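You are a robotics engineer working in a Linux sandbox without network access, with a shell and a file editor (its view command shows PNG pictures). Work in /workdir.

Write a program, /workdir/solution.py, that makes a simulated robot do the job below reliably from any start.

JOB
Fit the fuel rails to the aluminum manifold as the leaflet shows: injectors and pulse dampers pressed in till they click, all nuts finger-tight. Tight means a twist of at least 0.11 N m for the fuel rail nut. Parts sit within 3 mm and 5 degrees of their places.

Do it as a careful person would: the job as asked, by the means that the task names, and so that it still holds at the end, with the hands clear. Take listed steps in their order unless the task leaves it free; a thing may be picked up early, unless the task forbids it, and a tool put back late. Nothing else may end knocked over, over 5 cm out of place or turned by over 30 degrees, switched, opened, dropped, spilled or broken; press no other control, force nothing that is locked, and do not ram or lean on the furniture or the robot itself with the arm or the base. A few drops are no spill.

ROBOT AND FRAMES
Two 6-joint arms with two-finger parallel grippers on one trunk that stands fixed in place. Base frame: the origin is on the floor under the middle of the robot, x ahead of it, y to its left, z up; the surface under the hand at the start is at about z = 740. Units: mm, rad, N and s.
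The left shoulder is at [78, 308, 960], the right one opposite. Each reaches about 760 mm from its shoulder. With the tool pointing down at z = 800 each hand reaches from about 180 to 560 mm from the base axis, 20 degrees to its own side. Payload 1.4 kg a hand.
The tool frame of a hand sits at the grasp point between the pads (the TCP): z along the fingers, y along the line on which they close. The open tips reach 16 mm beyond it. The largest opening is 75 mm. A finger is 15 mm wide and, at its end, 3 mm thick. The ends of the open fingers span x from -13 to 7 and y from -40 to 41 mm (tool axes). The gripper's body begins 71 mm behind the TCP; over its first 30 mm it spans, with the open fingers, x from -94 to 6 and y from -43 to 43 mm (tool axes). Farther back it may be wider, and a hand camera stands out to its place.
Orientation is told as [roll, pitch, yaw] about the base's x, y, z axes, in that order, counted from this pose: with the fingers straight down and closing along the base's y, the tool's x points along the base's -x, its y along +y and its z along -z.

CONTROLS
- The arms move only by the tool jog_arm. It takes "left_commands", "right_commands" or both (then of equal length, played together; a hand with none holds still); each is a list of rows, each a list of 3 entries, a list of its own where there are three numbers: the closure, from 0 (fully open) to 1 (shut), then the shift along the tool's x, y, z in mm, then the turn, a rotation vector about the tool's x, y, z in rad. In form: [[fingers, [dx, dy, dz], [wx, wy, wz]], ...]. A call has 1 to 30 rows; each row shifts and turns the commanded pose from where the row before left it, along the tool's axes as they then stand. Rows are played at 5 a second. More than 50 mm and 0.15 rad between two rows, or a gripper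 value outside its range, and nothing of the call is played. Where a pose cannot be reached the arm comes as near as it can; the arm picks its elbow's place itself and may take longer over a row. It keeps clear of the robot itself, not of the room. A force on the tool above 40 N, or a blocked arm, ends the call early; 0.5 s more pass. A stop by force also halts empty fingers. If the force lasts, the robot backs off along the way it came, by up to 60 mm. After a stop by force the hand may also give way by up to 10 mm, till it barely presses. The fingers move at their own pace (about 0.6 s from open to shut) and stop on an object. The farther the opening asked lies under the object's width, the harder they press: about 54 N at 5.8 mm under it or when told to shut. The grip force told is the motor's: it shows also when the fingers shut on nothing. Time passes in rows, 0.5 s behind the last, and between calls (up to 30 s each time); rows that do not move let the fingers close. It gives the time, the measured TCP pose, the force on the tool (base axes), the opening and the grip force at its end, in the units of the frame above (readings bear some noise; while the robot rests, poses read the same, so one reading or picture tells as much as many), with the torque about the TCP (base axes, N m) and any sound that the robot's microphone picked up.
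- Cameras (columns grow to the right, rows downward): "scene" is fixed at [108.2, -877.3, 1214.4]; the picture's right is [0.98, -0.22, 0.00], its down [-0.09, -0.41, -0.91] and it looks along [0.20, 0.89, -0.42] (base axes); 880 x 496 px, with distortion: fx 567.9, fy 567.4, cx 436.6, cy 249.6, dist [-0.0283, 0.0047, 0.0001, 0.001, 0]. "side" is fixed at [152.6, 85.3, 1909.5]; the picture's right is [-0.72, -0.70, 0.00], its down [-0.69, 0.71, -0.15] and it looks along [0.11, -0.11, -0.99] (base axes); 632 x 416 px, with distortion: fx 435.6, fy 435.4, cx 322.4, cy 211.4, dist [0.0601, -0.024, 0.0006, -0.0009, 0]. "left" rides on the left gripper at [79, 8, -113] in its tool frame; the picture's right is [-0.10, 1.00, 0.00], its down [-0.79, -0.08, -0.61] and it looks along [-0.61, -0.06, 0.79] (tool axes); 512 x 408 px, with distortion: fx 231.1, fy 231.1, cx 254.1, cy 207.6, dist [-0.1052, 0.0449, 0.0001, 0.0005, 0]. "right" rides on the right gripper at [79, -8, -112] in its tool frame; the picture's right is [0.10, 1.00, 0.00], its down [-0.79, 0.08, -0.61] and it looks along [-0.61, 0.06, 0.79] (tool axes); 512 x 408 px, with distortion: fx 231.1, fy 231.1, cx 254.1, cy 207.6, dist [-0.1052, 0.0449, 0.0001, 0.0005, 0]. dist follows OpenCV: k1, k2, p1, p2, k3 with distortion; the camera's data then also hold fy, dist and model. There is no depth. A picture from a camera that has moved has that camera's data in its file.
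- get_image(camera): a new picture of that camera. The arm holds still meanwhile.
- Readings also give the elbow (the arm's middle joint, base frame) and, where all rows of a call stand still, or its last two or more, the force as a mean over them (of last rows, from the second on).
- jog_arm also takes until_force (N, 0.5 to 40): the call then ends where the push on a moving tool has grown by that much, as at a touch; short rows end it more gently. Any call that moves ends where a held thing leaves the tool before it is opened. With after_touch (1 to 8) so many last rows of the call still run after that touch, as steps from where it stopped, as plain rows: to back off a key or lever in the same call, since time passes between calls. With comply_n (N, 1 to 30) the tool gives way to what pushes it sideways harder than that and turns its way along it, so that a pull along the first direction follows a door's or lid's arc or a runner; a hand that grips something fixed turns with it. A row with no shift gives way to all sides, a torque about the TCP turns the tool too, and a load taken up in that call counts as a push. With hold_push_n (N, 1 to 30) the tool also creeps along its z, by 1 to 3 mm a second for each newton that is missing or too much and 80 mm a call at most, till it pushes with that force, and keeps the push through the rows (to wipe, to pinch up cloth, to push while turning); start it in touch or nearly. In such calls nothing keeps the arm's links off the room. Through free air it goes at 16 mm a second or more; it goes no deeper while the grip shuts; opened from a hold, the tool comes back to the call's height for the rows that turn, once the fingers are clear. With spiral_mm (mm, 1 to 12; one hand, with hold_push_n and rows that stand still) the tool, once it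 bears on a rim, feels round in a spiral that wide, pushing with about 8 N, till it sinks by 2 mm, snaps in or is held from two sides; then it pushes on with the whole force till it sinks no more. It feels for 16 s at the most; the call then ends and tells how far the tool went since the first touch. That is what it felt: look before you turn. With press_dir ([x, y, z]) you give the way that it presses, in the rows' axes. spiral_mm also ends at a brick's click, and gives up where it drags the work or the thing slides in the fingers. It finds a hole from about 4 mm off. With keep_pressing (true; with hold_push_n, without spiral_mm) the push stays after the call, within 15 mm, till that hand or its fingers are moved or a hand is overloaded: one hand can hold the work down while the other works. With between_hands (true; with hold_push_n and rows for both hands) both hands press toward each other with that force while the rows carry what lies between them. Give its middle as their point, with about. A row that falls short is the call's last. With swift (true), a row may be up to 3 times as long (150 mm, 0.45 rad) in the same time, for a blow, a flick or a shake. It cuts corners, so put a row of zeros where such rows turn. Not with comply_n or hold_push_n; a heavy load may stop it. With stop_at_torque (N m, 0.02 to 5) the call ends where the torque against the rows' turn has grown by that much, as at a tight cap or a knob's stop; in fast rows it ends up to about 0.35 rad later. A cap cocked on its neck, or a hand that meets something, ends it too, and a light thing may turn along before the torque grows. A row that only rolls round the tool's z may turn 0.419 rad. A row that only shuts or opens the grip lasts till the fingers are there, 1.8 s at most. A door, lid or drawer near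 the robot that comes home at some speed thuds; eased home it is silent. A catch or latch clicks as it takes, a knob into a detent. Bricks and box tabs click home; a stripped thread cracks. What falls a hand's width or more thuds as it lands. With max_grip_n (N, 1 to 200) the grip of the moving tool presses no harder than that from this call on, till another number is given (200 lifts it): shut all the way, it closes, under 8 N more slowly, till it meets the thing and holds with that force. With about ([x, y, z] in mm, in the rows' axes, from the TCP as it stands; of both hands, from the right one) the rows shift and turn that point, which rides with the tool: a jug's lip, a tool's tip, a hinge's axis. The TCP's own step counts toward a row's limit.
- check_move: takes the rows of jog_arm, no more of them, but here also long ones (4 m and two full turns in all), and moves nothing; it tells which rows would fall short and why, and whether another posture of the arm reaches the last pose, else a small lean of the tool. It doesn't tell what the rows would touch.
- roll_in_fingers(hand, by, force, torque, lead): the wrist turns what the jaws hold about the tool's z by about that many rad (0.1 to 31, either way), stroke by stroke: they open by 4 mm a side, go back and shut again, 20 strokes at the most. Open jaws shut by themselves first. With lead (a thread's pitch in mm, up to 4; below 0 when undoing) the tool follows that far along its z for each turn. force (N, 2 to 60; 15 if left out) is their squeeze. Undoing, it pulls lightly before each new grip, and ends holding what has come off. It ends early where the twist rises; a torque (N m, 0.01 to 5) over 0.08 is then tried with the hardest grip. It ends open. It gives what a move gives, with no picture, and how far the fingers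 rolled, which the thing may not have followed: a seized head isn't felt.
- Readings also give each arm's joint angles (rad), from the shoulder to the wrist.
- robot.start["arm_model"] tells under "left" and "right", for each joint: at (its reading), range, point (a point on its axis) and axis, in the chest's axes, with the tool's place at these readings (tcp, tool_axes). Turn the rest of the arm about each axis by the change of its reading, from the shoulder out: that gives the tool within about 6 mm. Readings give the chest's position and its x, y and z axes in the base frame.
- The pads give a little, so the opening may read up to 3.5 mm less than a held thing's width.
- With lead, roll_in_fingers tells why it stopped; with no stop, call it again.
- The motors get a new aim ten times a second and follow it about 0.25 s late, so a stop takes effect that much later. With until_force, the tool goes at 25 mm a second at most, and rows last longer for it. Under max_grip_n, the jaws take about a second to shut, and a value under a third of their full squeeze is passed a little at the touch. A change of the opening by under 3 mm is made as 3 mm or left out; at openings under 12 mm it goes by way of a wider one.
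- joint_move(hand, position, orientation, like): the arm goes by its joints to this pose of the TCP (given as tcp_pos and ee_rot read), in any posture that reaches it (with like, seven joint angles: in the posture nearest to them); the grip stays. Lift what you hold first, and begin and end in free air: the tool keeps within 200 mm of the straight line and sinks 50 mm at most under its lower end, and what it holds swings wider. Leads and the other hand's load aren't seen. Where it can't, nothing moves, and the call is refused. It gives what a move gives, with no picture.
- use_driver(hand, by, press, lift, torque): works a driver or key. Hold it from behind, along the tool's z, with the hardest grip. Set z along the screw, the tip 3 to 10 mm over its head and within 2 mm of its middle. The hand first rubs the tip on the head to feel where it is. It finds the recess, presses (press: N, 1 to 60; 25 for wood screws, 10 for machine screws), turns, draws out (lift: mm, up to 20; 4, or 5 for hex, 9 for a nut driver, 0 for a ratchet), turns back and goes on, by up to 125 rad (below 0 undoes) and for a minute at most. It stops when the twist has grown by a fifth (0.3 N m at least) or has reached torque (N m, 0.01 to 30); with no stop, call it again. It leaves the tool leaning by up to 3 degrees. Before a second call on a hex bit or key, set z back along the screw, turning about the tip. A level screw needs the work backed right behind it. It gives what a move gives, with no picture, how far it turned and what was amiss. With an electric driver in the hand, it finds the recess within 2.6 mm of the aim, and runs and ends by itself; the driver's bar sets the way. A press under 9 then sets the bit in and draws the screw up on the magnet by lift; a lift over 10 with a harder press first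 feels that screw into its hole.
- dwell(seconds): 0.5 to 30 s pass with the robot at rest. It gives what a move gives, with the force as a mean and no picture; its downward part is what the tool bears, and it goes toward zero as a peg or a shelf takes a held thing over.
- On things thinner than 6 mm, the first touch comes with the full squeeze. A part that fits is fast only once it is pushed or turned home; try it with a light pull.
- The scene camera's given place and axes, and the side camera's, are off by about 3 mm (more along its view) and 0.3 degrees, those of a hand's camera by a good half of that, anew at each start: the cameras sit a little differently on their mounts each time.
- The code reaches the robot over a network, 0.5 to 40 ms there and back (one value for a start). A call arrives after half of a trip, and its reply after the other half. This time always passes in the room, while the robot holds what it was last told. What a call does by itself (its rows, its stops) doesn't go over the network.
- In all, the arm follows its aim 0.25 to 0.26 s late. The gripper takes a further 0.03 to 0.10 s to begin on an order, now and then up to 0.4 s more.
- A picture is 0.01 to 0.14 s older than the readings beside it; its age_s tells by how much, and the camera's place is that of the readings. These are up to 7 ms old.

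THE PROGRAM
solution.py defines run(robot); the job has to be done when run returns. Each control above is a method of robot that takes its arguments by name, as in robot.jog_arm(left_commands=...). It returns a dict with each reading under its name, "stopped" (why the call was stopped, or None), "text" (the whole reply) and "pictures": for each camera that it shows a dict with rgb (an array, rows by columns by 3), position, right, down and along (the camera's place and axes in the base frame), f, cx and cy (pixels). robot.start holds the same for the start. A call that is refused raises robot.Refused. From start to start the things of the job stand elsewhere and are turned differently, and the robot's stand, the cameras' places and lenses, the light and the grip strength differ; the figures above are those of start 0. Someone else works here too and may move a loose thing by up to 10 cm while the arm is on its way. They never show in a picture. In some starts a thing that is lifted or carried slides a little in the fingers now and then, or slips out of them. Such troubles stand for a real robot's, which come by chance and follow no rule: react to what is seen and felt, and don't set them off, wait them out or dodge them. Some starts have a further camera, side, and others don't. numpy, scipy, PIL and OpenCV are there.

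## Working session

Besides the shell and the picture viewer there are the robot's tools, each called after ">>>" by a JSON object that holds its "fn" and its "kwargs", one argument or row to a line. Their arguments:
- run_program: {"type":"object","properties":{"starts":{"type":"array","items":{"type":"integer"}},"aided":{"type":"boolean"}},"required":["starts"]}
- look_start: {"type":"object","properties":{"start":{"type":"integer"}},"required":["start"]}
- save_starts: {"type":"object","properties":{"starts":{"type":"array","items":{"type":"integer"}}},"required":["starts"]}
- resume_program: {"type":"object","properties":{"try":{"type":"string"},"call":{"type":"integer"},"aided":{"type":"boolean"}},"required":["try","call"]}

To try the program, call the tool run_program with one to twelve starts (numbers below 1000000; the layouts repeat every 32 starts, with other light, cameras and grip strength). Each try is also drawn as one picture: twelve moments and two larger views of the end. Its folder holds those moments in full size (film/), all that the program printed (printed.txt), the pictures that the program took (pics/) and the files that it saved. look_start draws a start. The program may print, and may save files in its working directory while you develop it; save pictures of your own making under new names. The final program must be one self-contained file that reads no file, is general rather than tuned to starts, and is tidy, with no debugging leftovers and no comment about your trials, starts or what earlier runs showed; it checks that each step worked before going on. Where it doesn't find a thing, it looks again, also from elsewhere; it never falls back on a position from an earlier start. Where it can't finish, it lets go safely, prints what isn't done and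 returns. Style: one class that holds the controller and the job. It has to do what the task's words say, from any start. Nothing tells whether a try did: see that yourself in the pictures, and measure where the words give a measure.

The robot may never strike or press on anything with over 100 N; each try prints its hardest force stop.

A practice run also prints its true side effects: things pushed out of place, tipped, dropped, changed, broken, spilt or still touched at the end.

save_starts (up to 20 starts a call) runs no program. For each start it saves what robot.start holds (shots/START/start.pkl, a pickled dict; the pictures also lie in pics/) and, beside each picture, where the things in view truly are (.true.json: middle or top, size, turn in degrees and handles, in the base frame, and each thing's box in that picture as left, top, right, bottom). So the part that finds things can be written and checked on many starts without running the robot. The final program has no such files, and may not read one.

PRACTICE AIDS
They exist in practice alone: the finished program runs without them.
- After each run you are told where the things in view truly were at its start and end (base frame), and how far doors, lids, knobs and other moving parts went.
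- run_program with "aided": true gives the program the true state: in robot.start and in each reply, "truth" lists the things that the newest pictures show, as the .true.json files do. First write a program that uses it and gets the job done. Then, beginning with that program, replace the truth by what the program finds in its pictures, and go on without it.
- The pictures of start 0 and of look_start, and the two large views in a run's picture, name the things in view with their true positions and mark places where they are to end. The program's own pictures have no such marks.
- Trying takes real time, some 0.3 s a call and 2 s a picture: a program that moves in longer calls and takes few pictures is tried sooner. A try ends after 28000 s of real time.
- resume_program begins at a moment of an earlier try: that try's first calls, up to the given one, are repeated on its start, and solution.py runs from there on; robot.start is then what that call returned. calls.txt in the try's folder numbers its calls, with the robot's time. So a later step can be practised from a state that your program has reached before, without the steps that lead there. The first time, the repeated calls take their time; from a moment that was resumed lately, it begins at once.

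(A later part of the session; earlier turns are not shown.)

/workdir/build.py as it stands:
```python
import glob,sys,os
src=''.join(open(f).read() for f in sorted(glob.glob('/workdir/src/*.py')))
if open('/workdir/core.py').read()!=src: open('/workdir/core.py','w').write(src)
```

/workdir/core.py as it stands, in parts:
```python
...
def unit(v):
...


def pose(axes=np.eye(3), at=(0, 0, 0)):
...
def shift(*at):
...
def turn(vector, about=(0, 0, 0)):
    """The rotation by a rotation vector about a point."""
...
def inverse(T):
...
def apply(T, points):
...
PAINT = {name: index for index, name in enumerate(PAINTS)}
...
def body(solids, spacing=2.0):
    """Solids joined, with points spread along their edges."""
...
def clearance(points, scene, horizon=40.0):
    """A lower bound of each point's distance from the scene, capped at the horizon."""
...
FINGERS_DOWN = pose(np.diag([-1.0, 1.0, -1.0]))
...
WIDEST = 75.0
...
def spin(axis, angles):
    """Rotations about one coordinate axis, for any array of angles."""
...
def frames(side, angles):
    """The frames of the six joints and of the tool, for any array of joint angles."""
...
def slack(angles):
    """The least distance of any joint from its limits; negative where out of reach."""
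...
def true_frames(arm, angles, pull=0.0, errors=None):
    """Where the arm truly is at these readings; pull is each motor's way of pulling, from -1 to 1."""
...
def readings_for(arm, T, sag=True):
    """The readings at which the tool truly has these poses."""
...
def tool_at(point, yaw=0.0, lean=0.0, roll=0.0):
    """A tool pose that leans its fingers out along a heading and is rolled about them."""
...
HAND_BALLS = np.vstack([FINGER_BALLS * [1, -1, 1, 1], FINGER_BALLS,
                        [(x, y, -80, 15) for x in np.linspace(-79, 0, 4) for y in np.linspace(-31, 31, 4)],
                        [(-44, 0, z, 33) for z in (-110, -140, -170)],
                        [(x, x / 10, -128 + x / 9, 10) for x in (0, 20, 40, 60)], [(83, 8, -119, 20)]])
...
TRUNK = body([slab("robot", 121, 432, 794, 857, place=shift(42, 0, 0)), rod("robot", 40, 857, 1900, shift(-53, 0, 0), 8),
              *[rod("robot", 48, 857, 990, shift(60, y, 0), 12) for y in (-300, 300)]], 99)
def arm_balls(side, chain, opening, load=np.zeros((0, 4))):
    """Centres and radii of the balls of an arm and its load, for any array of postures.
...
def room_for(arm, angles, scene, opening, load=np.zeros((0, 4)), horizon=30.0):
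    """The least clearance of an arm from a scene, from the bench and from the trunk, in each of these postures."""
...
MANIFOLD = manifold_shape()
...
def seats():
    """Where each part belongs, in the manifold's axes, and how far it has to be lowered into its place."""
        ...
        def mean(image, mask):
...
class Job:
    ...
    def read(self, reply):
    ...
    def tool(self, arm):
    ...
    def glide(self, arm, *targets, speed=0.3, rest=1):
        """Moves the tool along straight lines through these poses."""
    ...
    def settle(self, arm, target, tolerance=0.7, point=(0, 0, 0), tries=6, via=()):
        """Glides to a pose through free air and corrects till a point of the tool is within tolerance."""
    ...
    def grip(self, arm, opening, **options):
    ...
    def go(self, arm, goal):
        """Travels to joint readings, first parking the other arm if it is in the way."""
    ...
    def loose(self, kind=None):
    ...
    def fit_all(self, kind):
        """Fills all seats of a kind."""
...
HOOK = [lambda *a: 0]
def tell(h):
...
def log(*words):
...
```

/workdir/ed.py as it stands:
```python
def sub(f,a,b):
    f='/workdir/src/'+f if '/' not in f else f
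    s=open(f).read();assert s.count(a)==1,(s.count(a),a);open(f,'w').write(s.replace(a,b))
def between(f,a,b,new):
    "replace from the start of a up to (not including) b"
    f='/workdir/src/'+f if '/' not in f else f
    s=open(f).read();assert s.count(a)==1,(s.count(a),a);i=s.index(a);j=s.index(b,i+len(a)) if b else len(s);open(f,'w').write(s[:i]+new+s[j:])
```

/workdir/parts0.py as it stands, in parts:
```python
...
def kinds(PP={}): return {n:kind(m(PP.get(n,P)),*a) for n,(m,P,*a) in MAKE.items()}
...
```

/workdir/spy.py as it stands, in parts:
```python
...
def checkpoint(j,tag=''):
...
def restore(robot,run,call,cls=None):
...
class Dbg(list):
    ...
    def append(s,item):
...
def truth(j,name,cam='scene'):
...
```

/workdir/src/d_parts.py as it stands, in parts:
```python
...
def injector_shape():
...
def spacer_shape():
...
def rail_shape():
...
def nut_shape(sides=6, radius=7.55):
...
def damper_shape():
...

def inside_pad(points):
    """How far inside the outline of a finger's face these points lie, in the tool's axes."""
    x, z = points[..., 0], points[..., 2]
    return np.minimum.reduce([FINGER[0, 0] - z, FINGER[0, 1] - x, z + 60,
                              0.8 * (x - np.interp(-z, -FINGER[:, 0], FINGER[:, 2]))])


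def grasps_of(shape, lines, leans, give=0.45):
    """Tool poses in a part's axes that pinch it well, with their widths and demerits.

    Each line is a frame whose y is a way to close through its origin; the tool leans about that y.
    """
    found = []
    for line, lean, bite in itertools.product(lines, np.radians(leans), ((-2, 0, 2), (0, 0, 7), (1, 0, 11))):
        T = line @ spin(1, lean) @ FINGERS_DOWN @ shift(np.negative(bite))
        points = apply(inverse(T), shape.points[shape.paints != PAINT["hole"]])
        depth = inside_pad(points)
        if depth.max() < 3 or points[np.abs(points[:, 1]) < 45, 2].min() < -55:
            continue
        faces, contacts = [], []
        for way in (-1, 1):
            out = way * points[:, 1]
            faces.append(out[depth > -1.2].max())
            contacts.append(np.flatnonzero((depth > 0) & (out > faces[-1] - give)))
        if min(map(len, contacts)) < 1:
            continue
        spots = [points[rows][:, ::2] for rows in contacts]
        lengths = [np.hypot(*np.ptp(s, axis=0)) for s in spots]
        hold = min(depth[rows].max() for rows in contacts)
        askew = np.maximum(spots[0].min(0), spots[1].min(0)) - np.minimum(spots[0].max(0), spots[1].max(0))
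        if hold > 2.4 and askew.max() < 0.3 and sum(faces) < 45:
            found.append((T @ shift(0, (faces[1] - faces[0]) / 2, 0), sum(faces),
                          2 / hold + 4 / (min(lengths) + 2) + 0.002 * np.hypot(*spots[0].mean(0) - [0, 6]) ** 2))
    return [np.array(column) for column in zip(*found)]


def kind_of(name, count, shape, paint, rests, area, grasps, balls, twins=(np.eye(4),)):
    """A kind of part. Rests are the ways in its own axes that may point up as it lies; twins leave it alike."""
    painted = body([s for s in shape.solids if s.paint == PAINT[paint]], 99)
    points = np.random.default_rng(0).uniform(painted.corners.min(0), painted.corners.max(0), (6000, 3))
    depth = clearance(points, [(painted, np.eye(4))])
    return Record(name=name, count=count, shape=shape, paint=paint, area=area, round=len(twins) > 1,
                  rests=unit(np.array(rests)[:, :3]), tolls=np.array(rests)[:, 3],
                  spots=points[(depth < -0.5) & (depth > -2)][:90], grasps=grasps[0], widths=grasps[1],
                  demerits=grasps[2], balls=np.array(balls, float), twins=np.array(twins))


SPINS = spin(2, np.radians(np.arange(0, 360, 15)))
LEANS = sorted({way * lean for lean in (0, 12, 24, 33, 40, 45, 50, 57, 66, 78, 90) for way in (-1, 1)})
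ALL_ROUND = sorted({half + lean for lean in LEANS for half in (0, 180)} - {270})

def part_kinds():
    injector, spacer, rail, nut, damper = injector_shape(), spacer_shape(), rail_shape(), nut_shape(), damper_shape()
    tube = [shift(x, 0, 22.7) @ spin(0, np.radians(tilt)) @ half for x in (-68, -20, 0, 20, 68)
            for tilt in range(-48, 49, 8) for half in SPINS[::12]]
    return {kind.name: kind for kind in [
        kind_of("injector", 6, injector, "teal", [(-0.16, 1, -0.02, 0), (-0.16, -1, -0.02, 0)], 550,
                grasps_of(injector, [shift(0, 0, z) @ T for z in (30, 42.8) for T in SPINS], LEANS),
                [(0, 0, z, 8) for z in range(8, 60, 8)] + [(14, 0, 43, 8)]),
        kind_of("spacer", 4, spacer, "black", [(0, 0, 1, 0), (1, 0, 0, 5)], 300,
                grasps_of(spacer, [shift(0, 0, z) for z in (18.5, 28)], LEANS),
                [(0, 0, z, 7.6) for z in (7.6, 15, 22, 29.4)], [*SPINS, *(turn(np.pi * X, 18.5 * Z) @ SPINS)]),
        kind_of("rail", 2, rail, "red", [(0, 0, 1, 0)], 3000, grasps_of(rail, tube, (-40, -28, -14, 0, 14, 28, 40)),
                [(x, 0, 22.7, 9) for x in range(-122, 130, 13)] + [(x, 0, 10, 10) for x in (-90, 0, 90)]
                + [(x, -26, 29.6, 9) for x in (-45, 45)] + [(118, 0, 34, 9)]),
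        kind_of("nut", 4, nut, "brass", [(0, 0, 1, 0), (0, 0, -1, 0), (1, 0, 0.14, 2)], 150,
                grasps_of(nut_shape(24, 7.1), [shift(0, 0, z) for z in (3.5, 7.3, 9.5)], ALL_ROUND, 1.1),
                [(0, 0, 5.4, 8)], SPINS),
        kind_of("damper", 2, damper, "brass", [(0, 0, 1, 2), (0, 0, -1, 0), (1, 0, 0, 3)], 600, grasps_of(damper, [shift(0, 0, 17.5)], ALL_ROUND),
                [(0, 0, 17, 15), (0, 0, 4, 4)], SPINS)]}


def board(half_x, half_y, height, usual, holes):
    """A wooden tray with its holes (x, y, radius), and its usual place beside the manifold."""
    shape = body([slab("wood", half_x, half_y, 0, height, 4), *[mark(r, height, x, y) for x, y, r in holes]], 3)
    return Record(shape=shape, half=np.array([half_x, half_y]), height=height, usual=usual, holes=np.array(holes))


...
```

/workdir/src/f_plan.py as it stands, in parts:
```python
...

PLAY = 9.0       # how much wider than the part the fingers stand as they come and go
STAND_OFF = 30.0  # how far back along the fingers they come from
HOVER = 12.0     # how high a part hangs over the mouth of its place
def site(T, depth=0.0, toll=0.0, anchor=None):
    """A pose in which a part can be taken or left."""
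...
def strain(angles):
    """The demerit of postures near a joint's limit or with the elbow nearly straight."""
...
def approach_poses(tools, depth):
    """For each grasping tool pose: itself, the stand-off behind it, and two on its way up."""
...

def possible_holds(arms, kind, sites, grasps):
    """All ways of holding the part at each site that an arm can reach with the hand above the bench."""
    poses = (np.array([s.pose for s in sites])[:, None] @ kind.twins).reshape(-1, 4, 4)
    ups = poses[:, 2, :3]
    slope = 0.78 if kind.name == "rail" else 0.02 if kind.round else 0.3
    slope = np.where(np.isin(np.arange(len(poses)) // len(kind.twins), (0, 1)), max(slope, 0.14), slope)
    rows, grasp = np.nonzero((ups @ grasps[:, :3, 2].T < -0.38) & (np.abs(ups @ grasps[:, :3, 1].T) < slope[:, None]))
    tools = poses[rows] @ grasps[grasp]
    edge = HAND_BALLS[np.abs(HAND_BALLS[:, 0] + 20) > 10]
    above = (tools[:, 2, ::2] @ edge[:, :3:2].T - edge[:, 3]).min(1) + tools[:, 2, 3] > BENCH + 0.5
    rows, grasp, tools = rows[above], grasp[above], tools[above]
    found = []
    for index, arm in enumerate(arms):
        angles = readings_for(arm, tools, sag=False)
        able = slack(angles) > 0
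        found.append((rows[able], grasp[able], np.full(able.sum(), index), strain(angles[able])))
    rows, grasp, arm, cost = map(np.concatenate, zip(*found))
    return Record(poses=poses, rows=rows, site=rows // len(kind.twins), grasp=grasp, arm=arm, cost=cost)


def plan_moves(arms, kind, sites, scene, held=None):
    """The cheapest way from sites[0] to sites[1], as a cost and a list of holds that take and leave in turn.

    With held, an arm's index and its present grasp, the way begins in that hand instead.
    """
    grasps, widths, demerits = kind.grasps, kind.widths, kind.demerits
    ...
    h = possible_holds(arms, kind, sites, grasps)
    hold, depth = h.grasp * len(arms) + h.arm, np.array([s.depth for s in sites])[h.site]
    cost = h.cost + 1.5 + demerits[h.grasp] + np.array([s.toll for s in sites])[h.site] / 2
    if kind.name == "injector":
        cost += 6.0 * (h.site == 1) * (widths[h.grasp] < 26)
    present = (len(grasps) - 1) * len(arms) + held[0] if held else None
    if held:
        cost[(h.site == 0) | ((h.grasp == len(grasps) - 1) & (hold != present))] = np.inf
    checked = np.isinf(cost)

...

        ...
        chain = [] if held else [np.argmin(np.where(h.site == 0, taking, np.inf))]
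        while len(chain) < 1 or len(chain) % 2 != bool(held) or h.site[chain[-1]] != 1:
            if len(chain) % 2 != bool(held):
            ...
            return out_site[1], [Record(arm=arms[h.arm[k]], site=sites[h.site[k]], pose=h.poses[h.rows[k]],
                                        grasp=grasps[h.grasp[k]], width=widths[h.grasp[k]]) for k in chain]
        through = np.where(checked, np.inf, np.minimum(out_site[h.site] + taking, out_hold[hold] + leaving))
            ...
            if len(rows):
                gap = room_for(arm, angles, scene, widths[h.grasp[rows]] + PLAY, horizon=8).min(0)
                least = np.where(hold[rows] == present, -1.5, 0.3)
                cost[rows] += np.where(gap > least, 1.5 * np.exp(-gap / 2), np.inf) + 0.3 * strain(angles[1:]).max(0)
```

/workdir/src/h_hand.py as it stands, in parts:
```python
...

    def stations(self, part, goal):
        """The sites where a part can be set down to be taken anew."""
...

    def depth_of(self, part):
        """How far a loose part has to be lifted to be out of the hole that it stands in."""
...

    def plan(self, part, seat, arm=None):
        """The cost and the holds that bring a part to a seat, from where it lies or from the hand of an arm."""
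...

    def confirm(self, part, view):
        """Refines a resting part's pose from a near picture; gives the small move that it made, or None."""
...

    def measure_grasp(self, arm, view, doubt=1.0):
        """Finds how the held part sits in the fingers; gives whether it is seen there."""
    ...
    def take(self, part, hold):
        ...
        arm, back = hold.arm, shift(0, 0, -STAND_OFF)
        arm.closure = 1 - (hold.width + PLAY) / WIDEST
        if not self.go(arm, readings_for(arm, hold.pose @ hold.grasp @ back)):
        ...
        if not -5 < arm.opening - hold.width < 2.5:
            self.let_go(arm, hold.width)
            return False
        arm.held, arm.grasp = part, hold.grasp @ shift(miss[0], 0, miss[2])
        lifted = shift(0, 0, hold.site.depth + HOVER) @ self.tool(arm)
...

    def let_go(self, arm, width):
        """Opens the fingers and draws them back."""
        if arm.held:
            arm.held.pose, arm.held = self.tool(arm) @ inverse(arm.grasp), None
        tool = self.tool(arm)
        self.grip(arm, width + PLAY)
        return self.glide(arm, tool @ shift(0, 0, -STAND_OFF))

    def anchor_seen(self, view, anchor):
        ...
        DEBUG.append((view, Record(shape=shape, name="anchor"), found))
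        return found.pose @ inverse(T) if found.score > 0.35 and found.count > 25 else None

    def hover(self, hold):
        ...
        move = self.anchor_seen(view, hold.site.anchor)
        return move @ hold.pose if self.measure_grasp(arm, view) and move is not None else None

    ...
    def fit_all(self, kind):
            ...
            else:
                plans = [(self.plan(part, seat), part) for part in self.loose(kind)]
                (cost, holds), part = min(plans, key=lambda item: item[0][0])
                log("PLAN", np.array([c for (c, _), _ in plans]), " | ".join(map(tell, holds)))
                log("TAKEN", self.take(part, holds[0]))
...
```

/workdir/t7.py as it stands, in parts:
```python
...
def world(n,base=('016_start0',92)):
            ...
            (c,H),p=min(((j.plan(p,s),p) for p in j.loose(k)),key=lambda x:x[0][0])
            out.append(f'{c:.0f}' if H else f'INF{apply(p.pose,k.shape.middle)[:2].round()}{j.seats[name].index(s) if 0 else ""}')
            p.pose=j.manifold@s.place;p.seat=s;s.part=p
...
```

View /workdir/v/a.png

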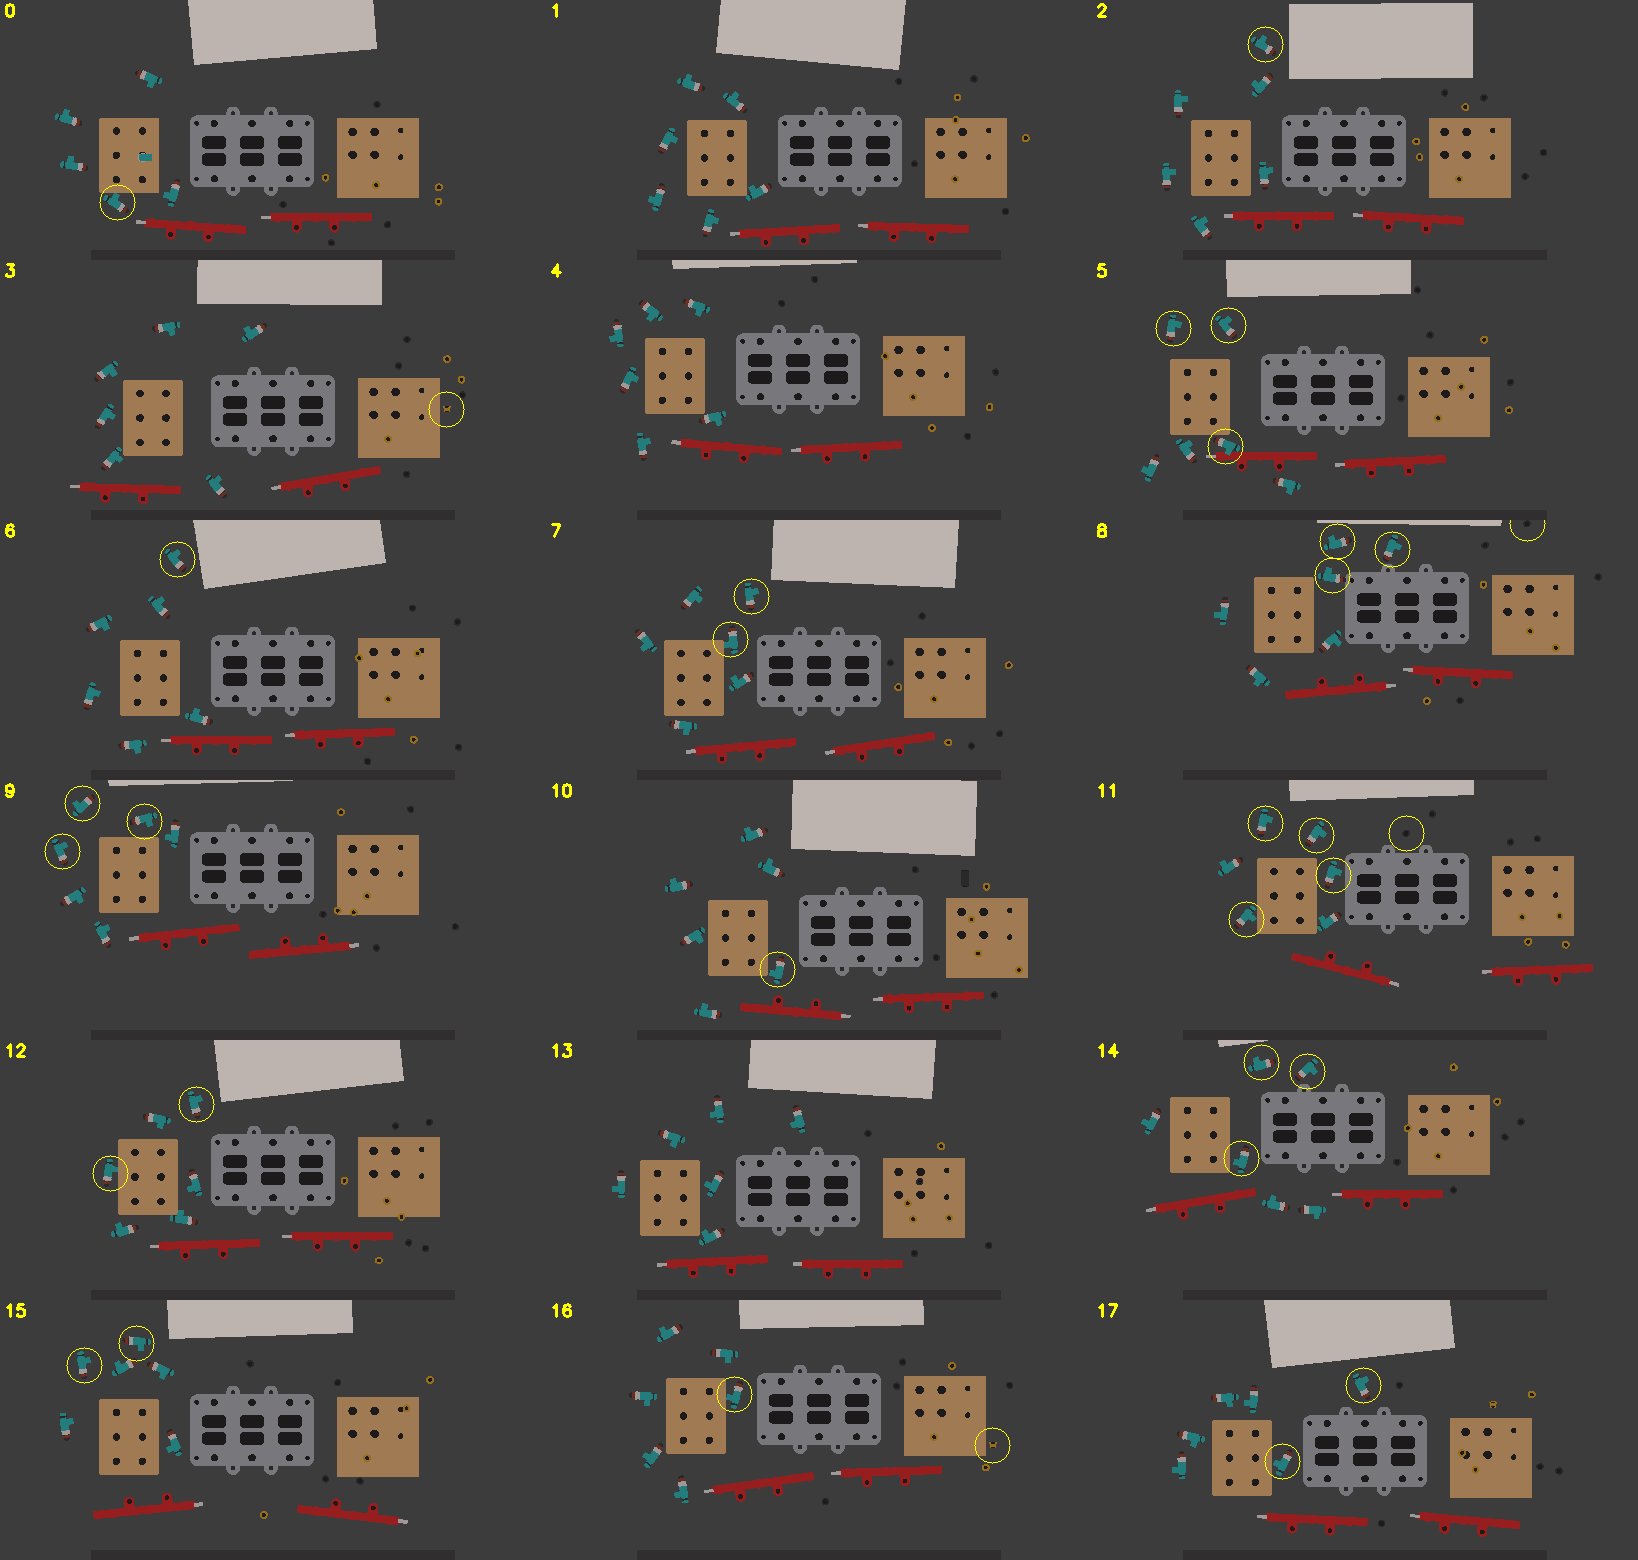

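```bash
cd /workdir; export OMP_NUM_THREADS=1; python - <<'E'
from ed import *
between('d_parts.py','def grasps_of(','def kind_of(','''def pinches(shape, tools, give=0.45):
    """Of these tool poses in a part's axes, those that pinch it well: centred on it, with their widths and demerits."""
    found, surface = [], shape.points[shape.paints != PAINT["hole"]]
    for T in tools:
        points = apply(inverse(T), surface)
        depth = inside_pad(points)
        if depth.max() < 2.4 or points[np.abs(points[:, 1]) < 45, 2].min() < -55:
            continue
        faces, contacts = [], []
        for way in (-1, 1):
            out = way * points[:, 1]
            faces.append(out[depth > -1.2].max())
            contacts.append(np.flatnonzero((depth > 0) & (out > faces[-1] - give)))
        if min(map(len, contacts)) < 1:
            continue
        spots = [points[rows][:, ::2] for rows in contacts]
        lengths = [np.hypot(*np.ptp(s, axis=0)) for s in spots]
        hold = min(depth[rows].max() for rows in contacts)
        askew = np.maximum(spots[0].min(0), spots[1].min(0)) - np.minimum(spots[0].max(0), spots[1].max(0))
        if hold > 2.4 and askew.max() < 0.3 and sum(faces) < 66:
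            found.append((T @ shift(0, (faces[1] - faces[0]) / 2, 0), sum(faces),
                          2 / hold + 4 / (min(lengths) + 2) + 0.002 * np.hypot(*spots[0].mean(0) - [0, 6]) ** 2))
    tools, widths, demerits = zip(*found) if found else (np.zeros((0, 4, 4)), (), ())
    return Record(tools=np.array(tools), widths=np.array(widths), demerits=np.array(demerits),
                  plays=np.full(len(widths), PLAY))


def grasps_of(shape, lines, leans, give=0.45):
    """The usual grasps. Each line is a frame whose y is a way to close through its origin; the tool leans about it."""
    bites = (-2, 0, 2), (0, 0, 7), (1, 0, 11)
    return pinches(shape, [line @ spin(1, lean) @ FINGERS_DOWN @ shift(np.negative(bite))
                           for line, lean, bite in itertools.product(lines, np.radians(leans), bites)], give)


''')
sub('d_parts.py','''grasps=grasps[0], widths=grasps[1],
                  demerits=grasps[2], balls''','''grasps=grasps,
                  balls''')
sub('d_parts.py','def inside_pad(points):','''PLAY = 9.0  # how much wider than the part the fingers usually stand as they come and go


def inside_pad(points):''')
sub('f_plan.py','PLAY = 9.0       # how much wider than the part the fingers stand as they come and go\nSTAND_OFF = 30.0  # how far back along the fingers they come from','STAND_OFF = 30.0  # how far back along the fingers the hand comes from')
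between('f_plan.py','def possible_holds(','    tools = poses[rows] @ grasps[grasp]','''def joined(*tables):
    """Records of arrays, end to end."""
    return Record(**{name: np.concatenate([getattr(table, name) for table in tables]) for name in vars(tables[0])})


def picked(table, rows):
    return Record(**{name: column[rows] for name, column in vars(table).items()})


def makeshift_grasps(arms, part, depth, scene, random, count=40000):
    """Grasps drawn at random that reach a part in an awkward place, the best first."""
    kind, draw = part.kind, random.uniform
    long = int(kind.name != "rail") * 2
    low, high = kind.shape.corners[:, long].min(), kind.shape.corners[:, long].max()
    lines = spin(long, draw(-np.pi, np.pi, count))
    lines[:, :3, 3] = 22.7 * Z if kind.name == "rail" else 0
    lines[:, long, 3] = draw(low + 2, high - 2, count)
    if kind.name != "rail" and abs(part.pose[2, 2]) < 0.9:
        lines[::5] = shift(0, 0, (low + high) / 2) @ spin(0, np.pi / 2)
    bites = np.tile(np.eye(4), (count, 1, 1))
    bites[:, 0, 3], bites[:, 2, 3] = draw(-4, 5, count), np.minimum(draw(-13, -3, count), draw(-13, 3, count))
    tools = lines @ spin(1, draw(-np.pi, np.pi, count)) @ FINGERS_DOWN @ bites
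    axes = part.pose[2, :3] @ tools[:, :3, :3]
    tools = tools[(axes[:, 2] < -0.38) & (np.abs(axes[:, 1]) < 0.7)]
    found = []
    for arm in arms:
        able = tools[slack(readings_for(arm, part.pose @ tools, sag=False)) > 0]
        grasps = pinches(kind.pinched, able[:1500], kind.give)
        grasps.plays = np.minimum(draw(4.5, 11, len(grasps.plays)), WIDEST - grasps.widths)
        angles = readings_for(arm, approach_poses(part.pose @ grasps.tools, np.full(len(grasps.plays), depth)))
        able = (slack(angles) > 0).all(0)
        grasps, angles = picked(grasps, able), angles[:, able]
        if able.any():
            gap = room_for(arm, angles, scene, grasps.widths + grasps.plays, horizon=8).min(0)
            grasps.demerits += 1 + 12 / grasps.plays + 3 * (part.pose[2, :3] @ grasps.tools[:, :3, :3])[:, 1] ** 2
            cost = grasps.demerits + crowding(gap) + strain(angles).max(0)
            found.append(picked(grasps, np.argsort(cost)[:min(np.isfinite(cost).sum(), 25)]))
    return found


def crowding(gap, least=0.3):
    """The demerit of a narrow gap."""
    return np.where(gap > least, 1.5 * np.exp(-np.maximum(gap, -9) / 2), np.inf)


def possible_holds(arms, kind, sites, grasps, free):
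    """All ways of holding the part at each site that an arm can reach with the hand above the bench.

    The fingers close nearly level, but for the grasps that are marked as free.
    """
    poses = (np.array([s.pose for s in sites])[:, None] @ kind.twins).reshape(-1, 4, 4)
    ups = poses[:, 2, :3]
    slope = 0.78 if kind.name == "rail" else 0.02 if kind.round else 0.3
    slope = np.where(np.isin(np.arange(len(poses)) // len(kind.twins), (0, 1)), max(slope, 0.14), slope)
    rows, grasp = np.nonzero((ups @ grasps[:, :3, 2].T < -0.38)
                             & (np.abs(ups @ grasps[:, :3, 1].T) < np.maximum(slope[:, None], 0.7 * free)))
''')
between('f_plan.py','def plan_moves(','    hold, depth = h.grasp','''def plan_moves(arms, kind, sites, scene, more=(), held=None):
    """The cheapest way from sites[0] to sites[1], as a cost and a list of holds that take and leave in turn.

    More grasps than the usual may be given. With held, an arm's index, the way begins in that hand, in the last grasp.
    """
    table = joined(kind.grasps, *more)
    grasps, widths, demerits = table.tools, table.widths, table.demerits
    h = possible_holds(arms, kind, sites, grasps, np.arange(len(grasps)) >= len(kind.grasps.tools))
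''')
s=open('src/f_plan.py').read()
s=s.replace('''    present = (len(grasps) - 1) * len(arms) + held[0] if held else None
    if held:
''','''    present, held = (None, False) if held is None else ((len(grasps) - 1) * len(arms) + held, True)
    if held:
''').replace('bool(held)','held').replace('''grasp=grasps[h.grasp[k]], width=widths[h.grasp[k]]) for k in chain]''','''grasp=grasps[h.grasp[k]], width=widths[h.grasp[k]],
                                        play=table.plays[h.grasp[k]]) for k in chain]''')
s=s.replace('''widths[h.grasp[rows]] + PLAY, horizon=8).min(0)
                least = np.where(hold[rows] == present, -1.5, 0.3)
                cost[rows] += np.where(gap > least, 1.5 * np.exp(-gap / 2), np.inf) + 0.3 * strain(angles[1:]).max(0)
''','''(widths + table.plays)[h.grasp[rows]], horizon=8).min(0)
                cost[rows] += crowding(gap, np.where(hold[rows] == present, -1.5, 0.3)) + 0.3 * strain(angles[1:]).max(0)
''').replace('6.0 * (h.site == 1) * (widths[h.grasp] < 26)','6.0 * (h.site == 1) * (np.abs(widths[h.grasp] - 29) > 3)')
open('src/f_plan.py','w').write(s)
between('h_hand.py','    def plan(self, part, seat, arm=None):','    def confirm(','''    def plan(self, part, seat, arm=None, makeshift=False):
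        """The cost and the holds that bring a part to a seat, from where it lies or from the hand of an arm."""
        sites = [site(part.pose, self.depth_of(part)), site(self.manifold @ seat.place, seat.depth, anchor=seat)]
        scene, more, held = self.scene(without=[part]), [], None
        if arm:
            held = int(arm is self.arms[1])
            more = [Record(tools=[arm.grasp], widths=[arm.opening], demerits=[0.0], plays=[min(PLAY, WIDEST - arm.opening)])]
        elif makeshift:
            more = makeshift_grasps(self.arms, part, sites[0].depth, scene, self.random)
        cost, holds = plan_moves(self.arms, part.kind, sites, scene, more, held)
        if cost > (5 if arm else 9):
            cost, holds = plan_moves(self.arms, part.kind, sites + self.stations(part), scene, more, held)
        return cost, holds

''')
sub('h_hand.py','def stations(self, part, goal):','def stations(self, part):')
between('d_parts.py','def kind_of(','SPINS = ','''def kind_of(name, shape, paint, rests, area, lines, leans, balls, twins=(np.eye(4),), pinched=None, give=0.45):
    """A kind of part. Rests are the ways in its own axes that may point up as it lies; twins leave it alike."""
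    painted, pinched = body([s for s in shape.solids if s.paint == PAINT[paint]], 99), pinched or shape
    points = np.random.default_rng(0).uniform(painted.corners.min(0), painted.corners.max(0), (6000, 3))
    depth = clearance(points, [(painted, np.eye(4))])
    return Record(name=name, shape=shape, paint=paint, area=area, round=len(twins) > 1, twins=np.array(twins),
                  rests=unit(np.array(rests)[:, :3]), tolls=np.array(rests)[:, 3], balls=np.array(balls, float),
                  spots=points[(depth < -0.5) & (depth > -2)][:90], pinched=pinched, give=give,
                  grasps=grasps_of(pinched, lines, leans, give))


''')
between('d_parts.py','def part_kinds():','def board(','''def part_kinds():
    tube = [shift(x, 0, 22.7) @ spin(0, np.radians(tilt)) @ half for x in (-68, -20, 0, 20, 68)
            for tilt in range(-48, 49, 8) for half in SPINS[::12]]
    return {kind.name: kind for kind in [
        kind_of("injector", injector_shape(), "teal", [(-0.16, 1, -0.02, 0), (-0.16, -1, -0.02, 0)], 550,
                [shift(0, 0, z) @ T for z in (30, 42.8) for T in SPINS], LEANS,
                [(0, 0, z, 8) for z in range(8, 60, 8)] + [(14, 0, 43, 8)]),
        kind_of("spacer", spacer_shape(), "black", [(0, 0, 1, 0), (1, 0, 0, 5)], 300,
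                [shift(0, 0, z) for z in (18.5, 28)], LEANS, [(0, 0, z, 7.6) for z in (7.6, 15, 22, 29.4)],
                [*SPINS, *(turn(np.pi * X, 18.5 * Z) @ SPINS)]),
        kind_of("rail", rail_shape(), "red", [(0, 0, 1, 0)], 3000, tube, (-40, -28, -14, 0, 14, 28, 40),
                [(x, 0, 22.7, 9) for x in range(-122, 130, 13)] + [(x, 0, 10, 10) for x in (-90, 0, 90)]
                + [(x, -26, 29.6, 9) for x in (-45, 45)] + [(118, 0, 34, 9)]),
        kind_of("nut", nut_shape(), "brass", [(0, 0, 1, 0), (0, 0, -1, 0), (1, 0, 0.14, 2)], 150,
                [shift(0, 0, z) for z in (3.5, 7.3, 9.5)], ALL_ROUND, [(0, 0, 5.4, 8)], SPINS, nut_shape(24, 7.1), 1.1),
        kind_of("damper", damper_shape(), "brass", [(0, 0, 1, 2), (0, 0, -1, 0), (1, 0, 0, 3)], 600,
                [shift(0, 0, 17.5)], ALL_ROUND, [(0, 0, 17, 15), (0, 0, 4, 4)], SPINS)]}


''')
sub('/workdir/t7.py',"            out.append(f'{c:.0f}' if H","            if not H: (c,H),p=min(((j.plan(p,s,makeshift=True),p) for p in j.loose(k)),key=lambda x:x[0][0]);out.append('m')\n            out.append(f'{c:.0f}' if H")
E
python build.py; cat > t8.py <<'E'
from t7 import *
t=time.time();part_kinds();print(time.time()-t,{n:len(k.grasps.tools) for n,k in part_kinds().items()})
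def diag(j,p):
    k=p.kind;G=k.grasps;h=possible_holds(j.arms,k,[site(p.pose)],G.tools,np.zeros(len(G.tools)));best=-99;n=0
    for i,a in enumerate(j.arms):
        r=h.arm==i
        if not r.any(): continue
        A=readings_for(a,approach_poses(h.poses[h.rows[r]]@G.tools[h.grasp[r]],np.zeros(r.sum())+j.depth_of(p)));ok=(slack(A)>0).all(0);n+=ok.sum()
        if ok.any(): best=max(best,room_for(a,A[:,ok],j.scene(without=[p]),G.widths[h.grasp[r]][ok]+PLAY,horizon=8).min(0).max())
    return len(h.arm),n,best
for n in range(32):
    j=world(n)
    for p in j.parts:
        if diag(j,p)[2]<.3:
            t=time.time();c=apply(p.pose,p.kind.shape.middle);G=makeshift_grasps(j.arms,p,j.depth_of(p),j.scene(without=[p]),j.random)
            G=[g for g in G if len(g.tools)]
            print(n,p.kind.name[:3],*c[:2].round().astype(int),*[f'n{len(g.tools)} w{g.widths[0]:.0f} d{g.demerits[0]:.1f}' for g in G] or ['NONE'],f'{time.time()-t:.0f}s',end='; ')
E
python t8.py
```

```text
0.7792706489562988 {'injector': 1280, 'spacer': 126, 'rail': 631, 'nut': 360, 'damper': 120}
0 inj 278 370 n20 w19 d3.2 1s; 2 inj 654 238 n25 w64 d2.9 1s; 3 nut 405 -414 n25 w11 d2.7 1s; 5 inj 603 326 n25 w64 d2.9 1s; 5 inj 596 455 n25 w64 d2.8 1s; 5 inj 316 332 n4 w16 d3.7 1s; 6 inj 667 228 n25 w64 d2.8 1s; 7 inj 475 210 n25 w64 d2.9 n2 w14 d4.2 1s; 7 inj 578 160 n25 w64 d2.9 1s; 8 spa 751 -386 n2 w15 d3.1 0s; 8 inj 709 66 n2 w19 d3.8 0s; 8 inj 690 -66 NONE 0s; 8 inj 628 78 n12 w19 d3.3 1s; 9 inj 704 454 n25 w64 d2.9 1s; 9 inj 662 307 n25 w16 d3.3 1s; 9 inj 590 502 n25 w30 d2.9 0s; 10 inj 309 100 n25 w64 d2.9 n25 w64 d2.9 2s; 11 spa 633 -98 NONE 2s; 11 inj 429 282 n25 w19 d3.2 1s; 11 inj 657 238 n25 w29 d3.3 0s; 11 inj 533 76 n25 w64 d2.8 n10 w19 d3.2 1s; 11 inj 628 115 n25 w18 d3.4 0s; 12 inj 443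 387 n25 w64 d2.9 1s; 12 inj 607 182 n25 w64 d2.8 1s; 14 inj 477 295 n25 w64 d2.7 1s; 14 inj 685 136 n1 w19 d3.6 0s; 14 inj 706 246 n9 w19 d3.9 1s; 15 inj 605 449 n25 w30 d3.3 0s; 15 inj 656 325 n25 w14 d3.7 1s; 16 inj 536 201 n25 w64 d2.8 1s; 16 nut 414 -414 n25 w11 d2.8 1s; 17 inj 376 197 n25 w64 d2.9 n10 w19 d3.8 2s; 17 inj 556 3 n25 w64 d3.0 n5 w19 d3.1 2s; 18 inj 625 333 n25 w64 d2.8 1s; 19 inj 615 308 n25 w64 d2.8 1s; 19 inj 627 154 n25 w30 d2.8 0s; 21 inj 320 438 n25 w19 d3.1 0s; 23 inj 661 99 n21 w18 d3.2 0s; 23 inj 690 70 n10 w19 d3.5 0s; 25 inj 553 53 n25 w19 d3.1 n8 w29 d3.1 1s; 25 inj 243 319 n21 w30 d3.1 1s; 26 inj 573 416 n25 w64 d2.8 1s; 27 inj 604 32 n7 w14 d3.3 2s; 28 inj 541 338 n25 w19 d3.1 0s; 28 inj 620 40 n25 w64 d2.8 1s; 29 inj 675 311 n25 w30 d2.9 0s; 29 inj 749 246 n3 w18 d3.4 0s; 29 inj 371 298 n25 w19 d3.1 1s; 30 inj 577 89 n25 w30 d2.7 n2 w18 d5.3 1s; 30 inj 414 146 n25 w64 d2.8 n25 w64 d2.8 2s; 30 nut 172 -274 n3 w14 d3.2 2s; 31 inj 677 177 n1 w14 d5.9 0s; 31 inj 676 329 n25 w29 d3.0 0s; 31 inj 424 373 n25 w64 d2.9 1s; 
```

```bash
cd /workdir; export OMP_NUM_THREADS=1; python - <<'E'
from ed import *
sub('h_hand.py','arm.closure = 1 - (hold.width + PLAY) / WIDEST','arm.closure = 1 - (hold.width + hold.play) / WIDEST')
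sub('h_hand.py','''            self.let_go(arm, hold.width)
            return False
        arm.held''','''            self.let_go(hold)
            return False
        arm.held''')
between('h_hand.py','    def let_go(self, arm, width):','        if arm.held:','''    def let_go(self, hold):
        """Opens the fingers and draws them back."""
        arm = hold.arm
''')
sub('h_hand.py','self.grip(arm, width + PLAY)','self.grip(arm, hold.width + hold.play)')
s=open('src/h_hand.py').read().replace('self.let_go(arm, hold.width)','self.let_go(hold)');open('src/h_hand.py','w').write(s)
sub('h_hand.py','''        return found.pose @ inverse(T) if found.score > 0.35 and found.count > 25 else None''','''        return found.pose @ inverse(T) if found.score > (0.35 if shape is MANIFOLD else 0.22) else np.eye(4)''')
sub('h_hand.py','return move @ hold.pose if self.measure_grasp(arm, view) and move is not None else None','return move @ hold.pose if self.measure_grasp(arm, view) else None')
sub('h_hand.py','''                plans = [(self.plan(part, seat), part) for part in self.loose(kind)]
                (cost, holds), part = min(plans, key=lambda item: item[0][0])
''','''                for makeshift in (False, True):
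                    plans = [(self.plan(part, seat, makeshift=makeshift), part) for part in self.loose(kind)]
                    (cost, holds), part = min(plans, key=lambda item: item[0][0])
                    if holds:
                        break
''')
E
python build.py; cat > t6.py <<'E'
from spy import *
r='016_start0';j=restore(None,r,221);a=j.arms[0]
p=min(j.loose(),key=lambda p:np.linalg.norm(p.pose[:2,3]-(258,546)))
c,H=j.plan(p,j.seats['injector'][3]);h=H[0];print(core.tell(h));T=h.pose@h.grasp;A=readings_for(a,T);print(T,A,slack(A))
c,r_=arm_balls(1,true_frames(a,A),39);print(np.sort(c[:,2]-r_-740)[:5],np.argsort(c[:,2]-r_)[:5],len(c))
told=arm_balls(1,frames(1,A),39)[0];g=clearance(told,[(TRUNK,np.eye(4))],90)-r_;print(np.sort(g)[:4],np.argsort(g)[:4])
E
python t6.py; ls runs/016_start0/views | sort -n | tr '\n' ' ' | cut -c200-420; grep -A3 -E "^22[3-6] " runs/016_start0/calls.txt | head -8
```

```text
l@[258 546] t91 l41 w29.8
[[ -0.73   0.36  -0.59 295.7 ]
 [  0.21   0.93   0.31 538.06]
 [  0.65   0.1   -0.75 757.93]
 [  0.     0.     0.     1.  ]] [ 0.49  1.01  0.02 -0.64  0.55 -0.63] 0.5839338061929962
[1.48 2.36 3.03 3.37 3.41] [ 0  4 37  8 84] 118
[45. 45. 45. 48.] [109 110 108 117]
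l 66.pkl 68.pkl 70.pkl 73.pkl 75.pkl 77.pkl 79.pkl 81.pkl 83.pkl 85.pkl 87.pkl 89.pkl 92.pkl 101.pkl 105.pkl 107.pkl 119.pkl 123.pkl 126.pkl 139.pkl 143.pkl 145.pkl 162.pkl 167.pkl 170.pkl 184.pkl 188.pkl 190.pkl 210.pkl 
223 406.1 s get_image
224 407.7 s jog_arm
225 408.6 s jog_arm
226 409.6 s jog_arm
227 410.7 s jog_arm
228 411.7 s jog_arm
229 411.7 s get_image
```

```bash
cd /workdir; export OMP_NUM_THREADS=1; cat > exp.py <<'E'
from spy import *
def hook(j,a):
    log('TRUTH',[(x['centre'],x['yaw'],x['tilt']) for x in truth(j,'injector') if x['centre'][2]>770][:6]);checkpoint(j)
def run(robot):
    j=restore(robot,'016_start0',266);core.DEBUG=Dbg();core.HOOK[0]=hook
    try:
        a=j.arms[0];a.closure=.5
        for yaw,lean,roll in ((.5,0,0),(.5,.6,0),(.5,.85,0),(.5,1.0,0),(.5,1.15,0),(2.6,-.6,0),(2.2,-.75,0),(.5,-.7,0),(.5,-.85,0),(.5,.8,1.57),(.5,1.,1.57),(.5,.8,.8),(.5,.8,-2.2)):
            T=tool_at((400 if lean>=0 or yaw>2 else 250,530,820),yaw,lean,roll)
            A=readings_for(a,np.array([T,shift(0,0,-70)@T]))
            if slack(A).min()<0: log('no',yaw,lean,roll);continue
            c,r=arm_balls(1,true_frames(a,A[0]),37.5);low=c[:,2]-r-740;k=low.argmin();T=shift(0,0,25-low[k])@T
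            if not j.go(a,readings_for(a,T)): continue
            j.settle(a,T,1.5);out=[]
            for d in (12,18,22,26,30,34,38):
                j.glide(a,shift(0,0,-d)@T,speed=.2);out.append(j.tool(a)[2,3]-T[2,3]+25)
                if out[-1]>25-d+7: break
            log('LEAN',yaw,lean,roll,'ball',k,HAND_BALLS[min(k,len(HAND_BALLS)-1)],np.array(out),a.force,a.moment)
            j.glide(a,shift(0,0,20)@T)
        j.fit_all(j.kinds['injector'])
    except Exception: traceback.print_exc()
E
```

```text
(no output)
```

>>> {"fn": "resume_program", "kwargs": {
  "try": "016_start0",
  "call": 266,
  "aided": true
}}

```text
start 0: the program ran to its end; ended at 789 s after 229 calls; force stops 0; side effects: none; picture: runs/017_start0/film.png
truly, at the start (base frame, mm): rail spacer middle [225.0, -273.0, 758.0], turned 24.0 degrees; rail spacer middle [182.0, -139.0, 758.0], turned -68.0 degrees; rail spacer middle [273.0, -24.0, 758.0], turned 93.0 degrees; rail spacer middle [511.0, -248.0, 758.0], turned 125.0 degrees; fuel rail middle [210.0, 196.0, 761.0], turned -94.0 degrees; fuel rail middle [230.0, -103.0, 761.0], turned -90.0 degrees; fuel injector middle [480.0, 485.0, 749.0], turned -16.0 degrees; fuel injector middle [571.0, 298.0, 749.0], turned 160.0 degrees; fuel injector middle [303.0, 241.0, 749.0], turned 75.0 degrees; fuel injector middle [385.0, 305.0, 780.0], turned -90.0 degrees; fuel injector middle [278.0, 370.0, 749.0], turned -32.0 degrees; fuel injector middle [370.0, 472.0, 749.0], turned -8.0 degrees; fuel rail nut middle [280.0, -394.0, 745.0], turned -89.0 degrees; fuel rail nut middle [319.0, -246.0, 761.0], turned -76.0 degrees; fuel rail nut middle [314.0, -395.0, 745.0], turned -66.0 degrees; fuel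 rail nut middle [337.0, -125.0, 745.0], turned -96.0 degrees
truly, at the end (base frame, mm): rail spacer middle [225.0, -273.0, 758.0], turned 24.0 degrees; rail spacer middle [182.0, -139.0, 758.0], turned -68.0 degrees; rail spacer middle [273.0, -24.0, 758.0], turned 93.0 degrees; rail spacer middle [511.0, -248.0, 758.0], turned 125.0 degrees; fuel rail middle [210.0, 196.0, 761.0], turned -94.0 degrees; fuel rail middle [230.0, -103.0, 761.0], turned -90.0 degrees; fuel injector middle [466.0, 134.0, 790.0], turned -89.0 degrees; fuel injector middle [334.0, 44.0, 790.0], turned -91.0 degrees; fuel injector middle [334.0, -46.0, 790.0], turned -87.0 degrees; fuel injector middle [466.0, -46.0, 790.0], turned -87.0 degrees; fuel injector middle [280.0, 365.0, 752.0], turned -110.0 degrees; fuel injector middle [466.0, 44.0, 790.0], turned -89.0 degrees; fuel rail nut middle [280.0, -394.0, 745.0], turned -89.0 degrees; fuel rail nut middle [319.0, -246.0, 761.0], turned -76.0 degrees; fuel rail nut middle [314.0, -395.0, 745.0], turned -66.0 degrees; fuel rail nut middle [337.0, -125.0, 745.0], turned -96.0 degrees
```

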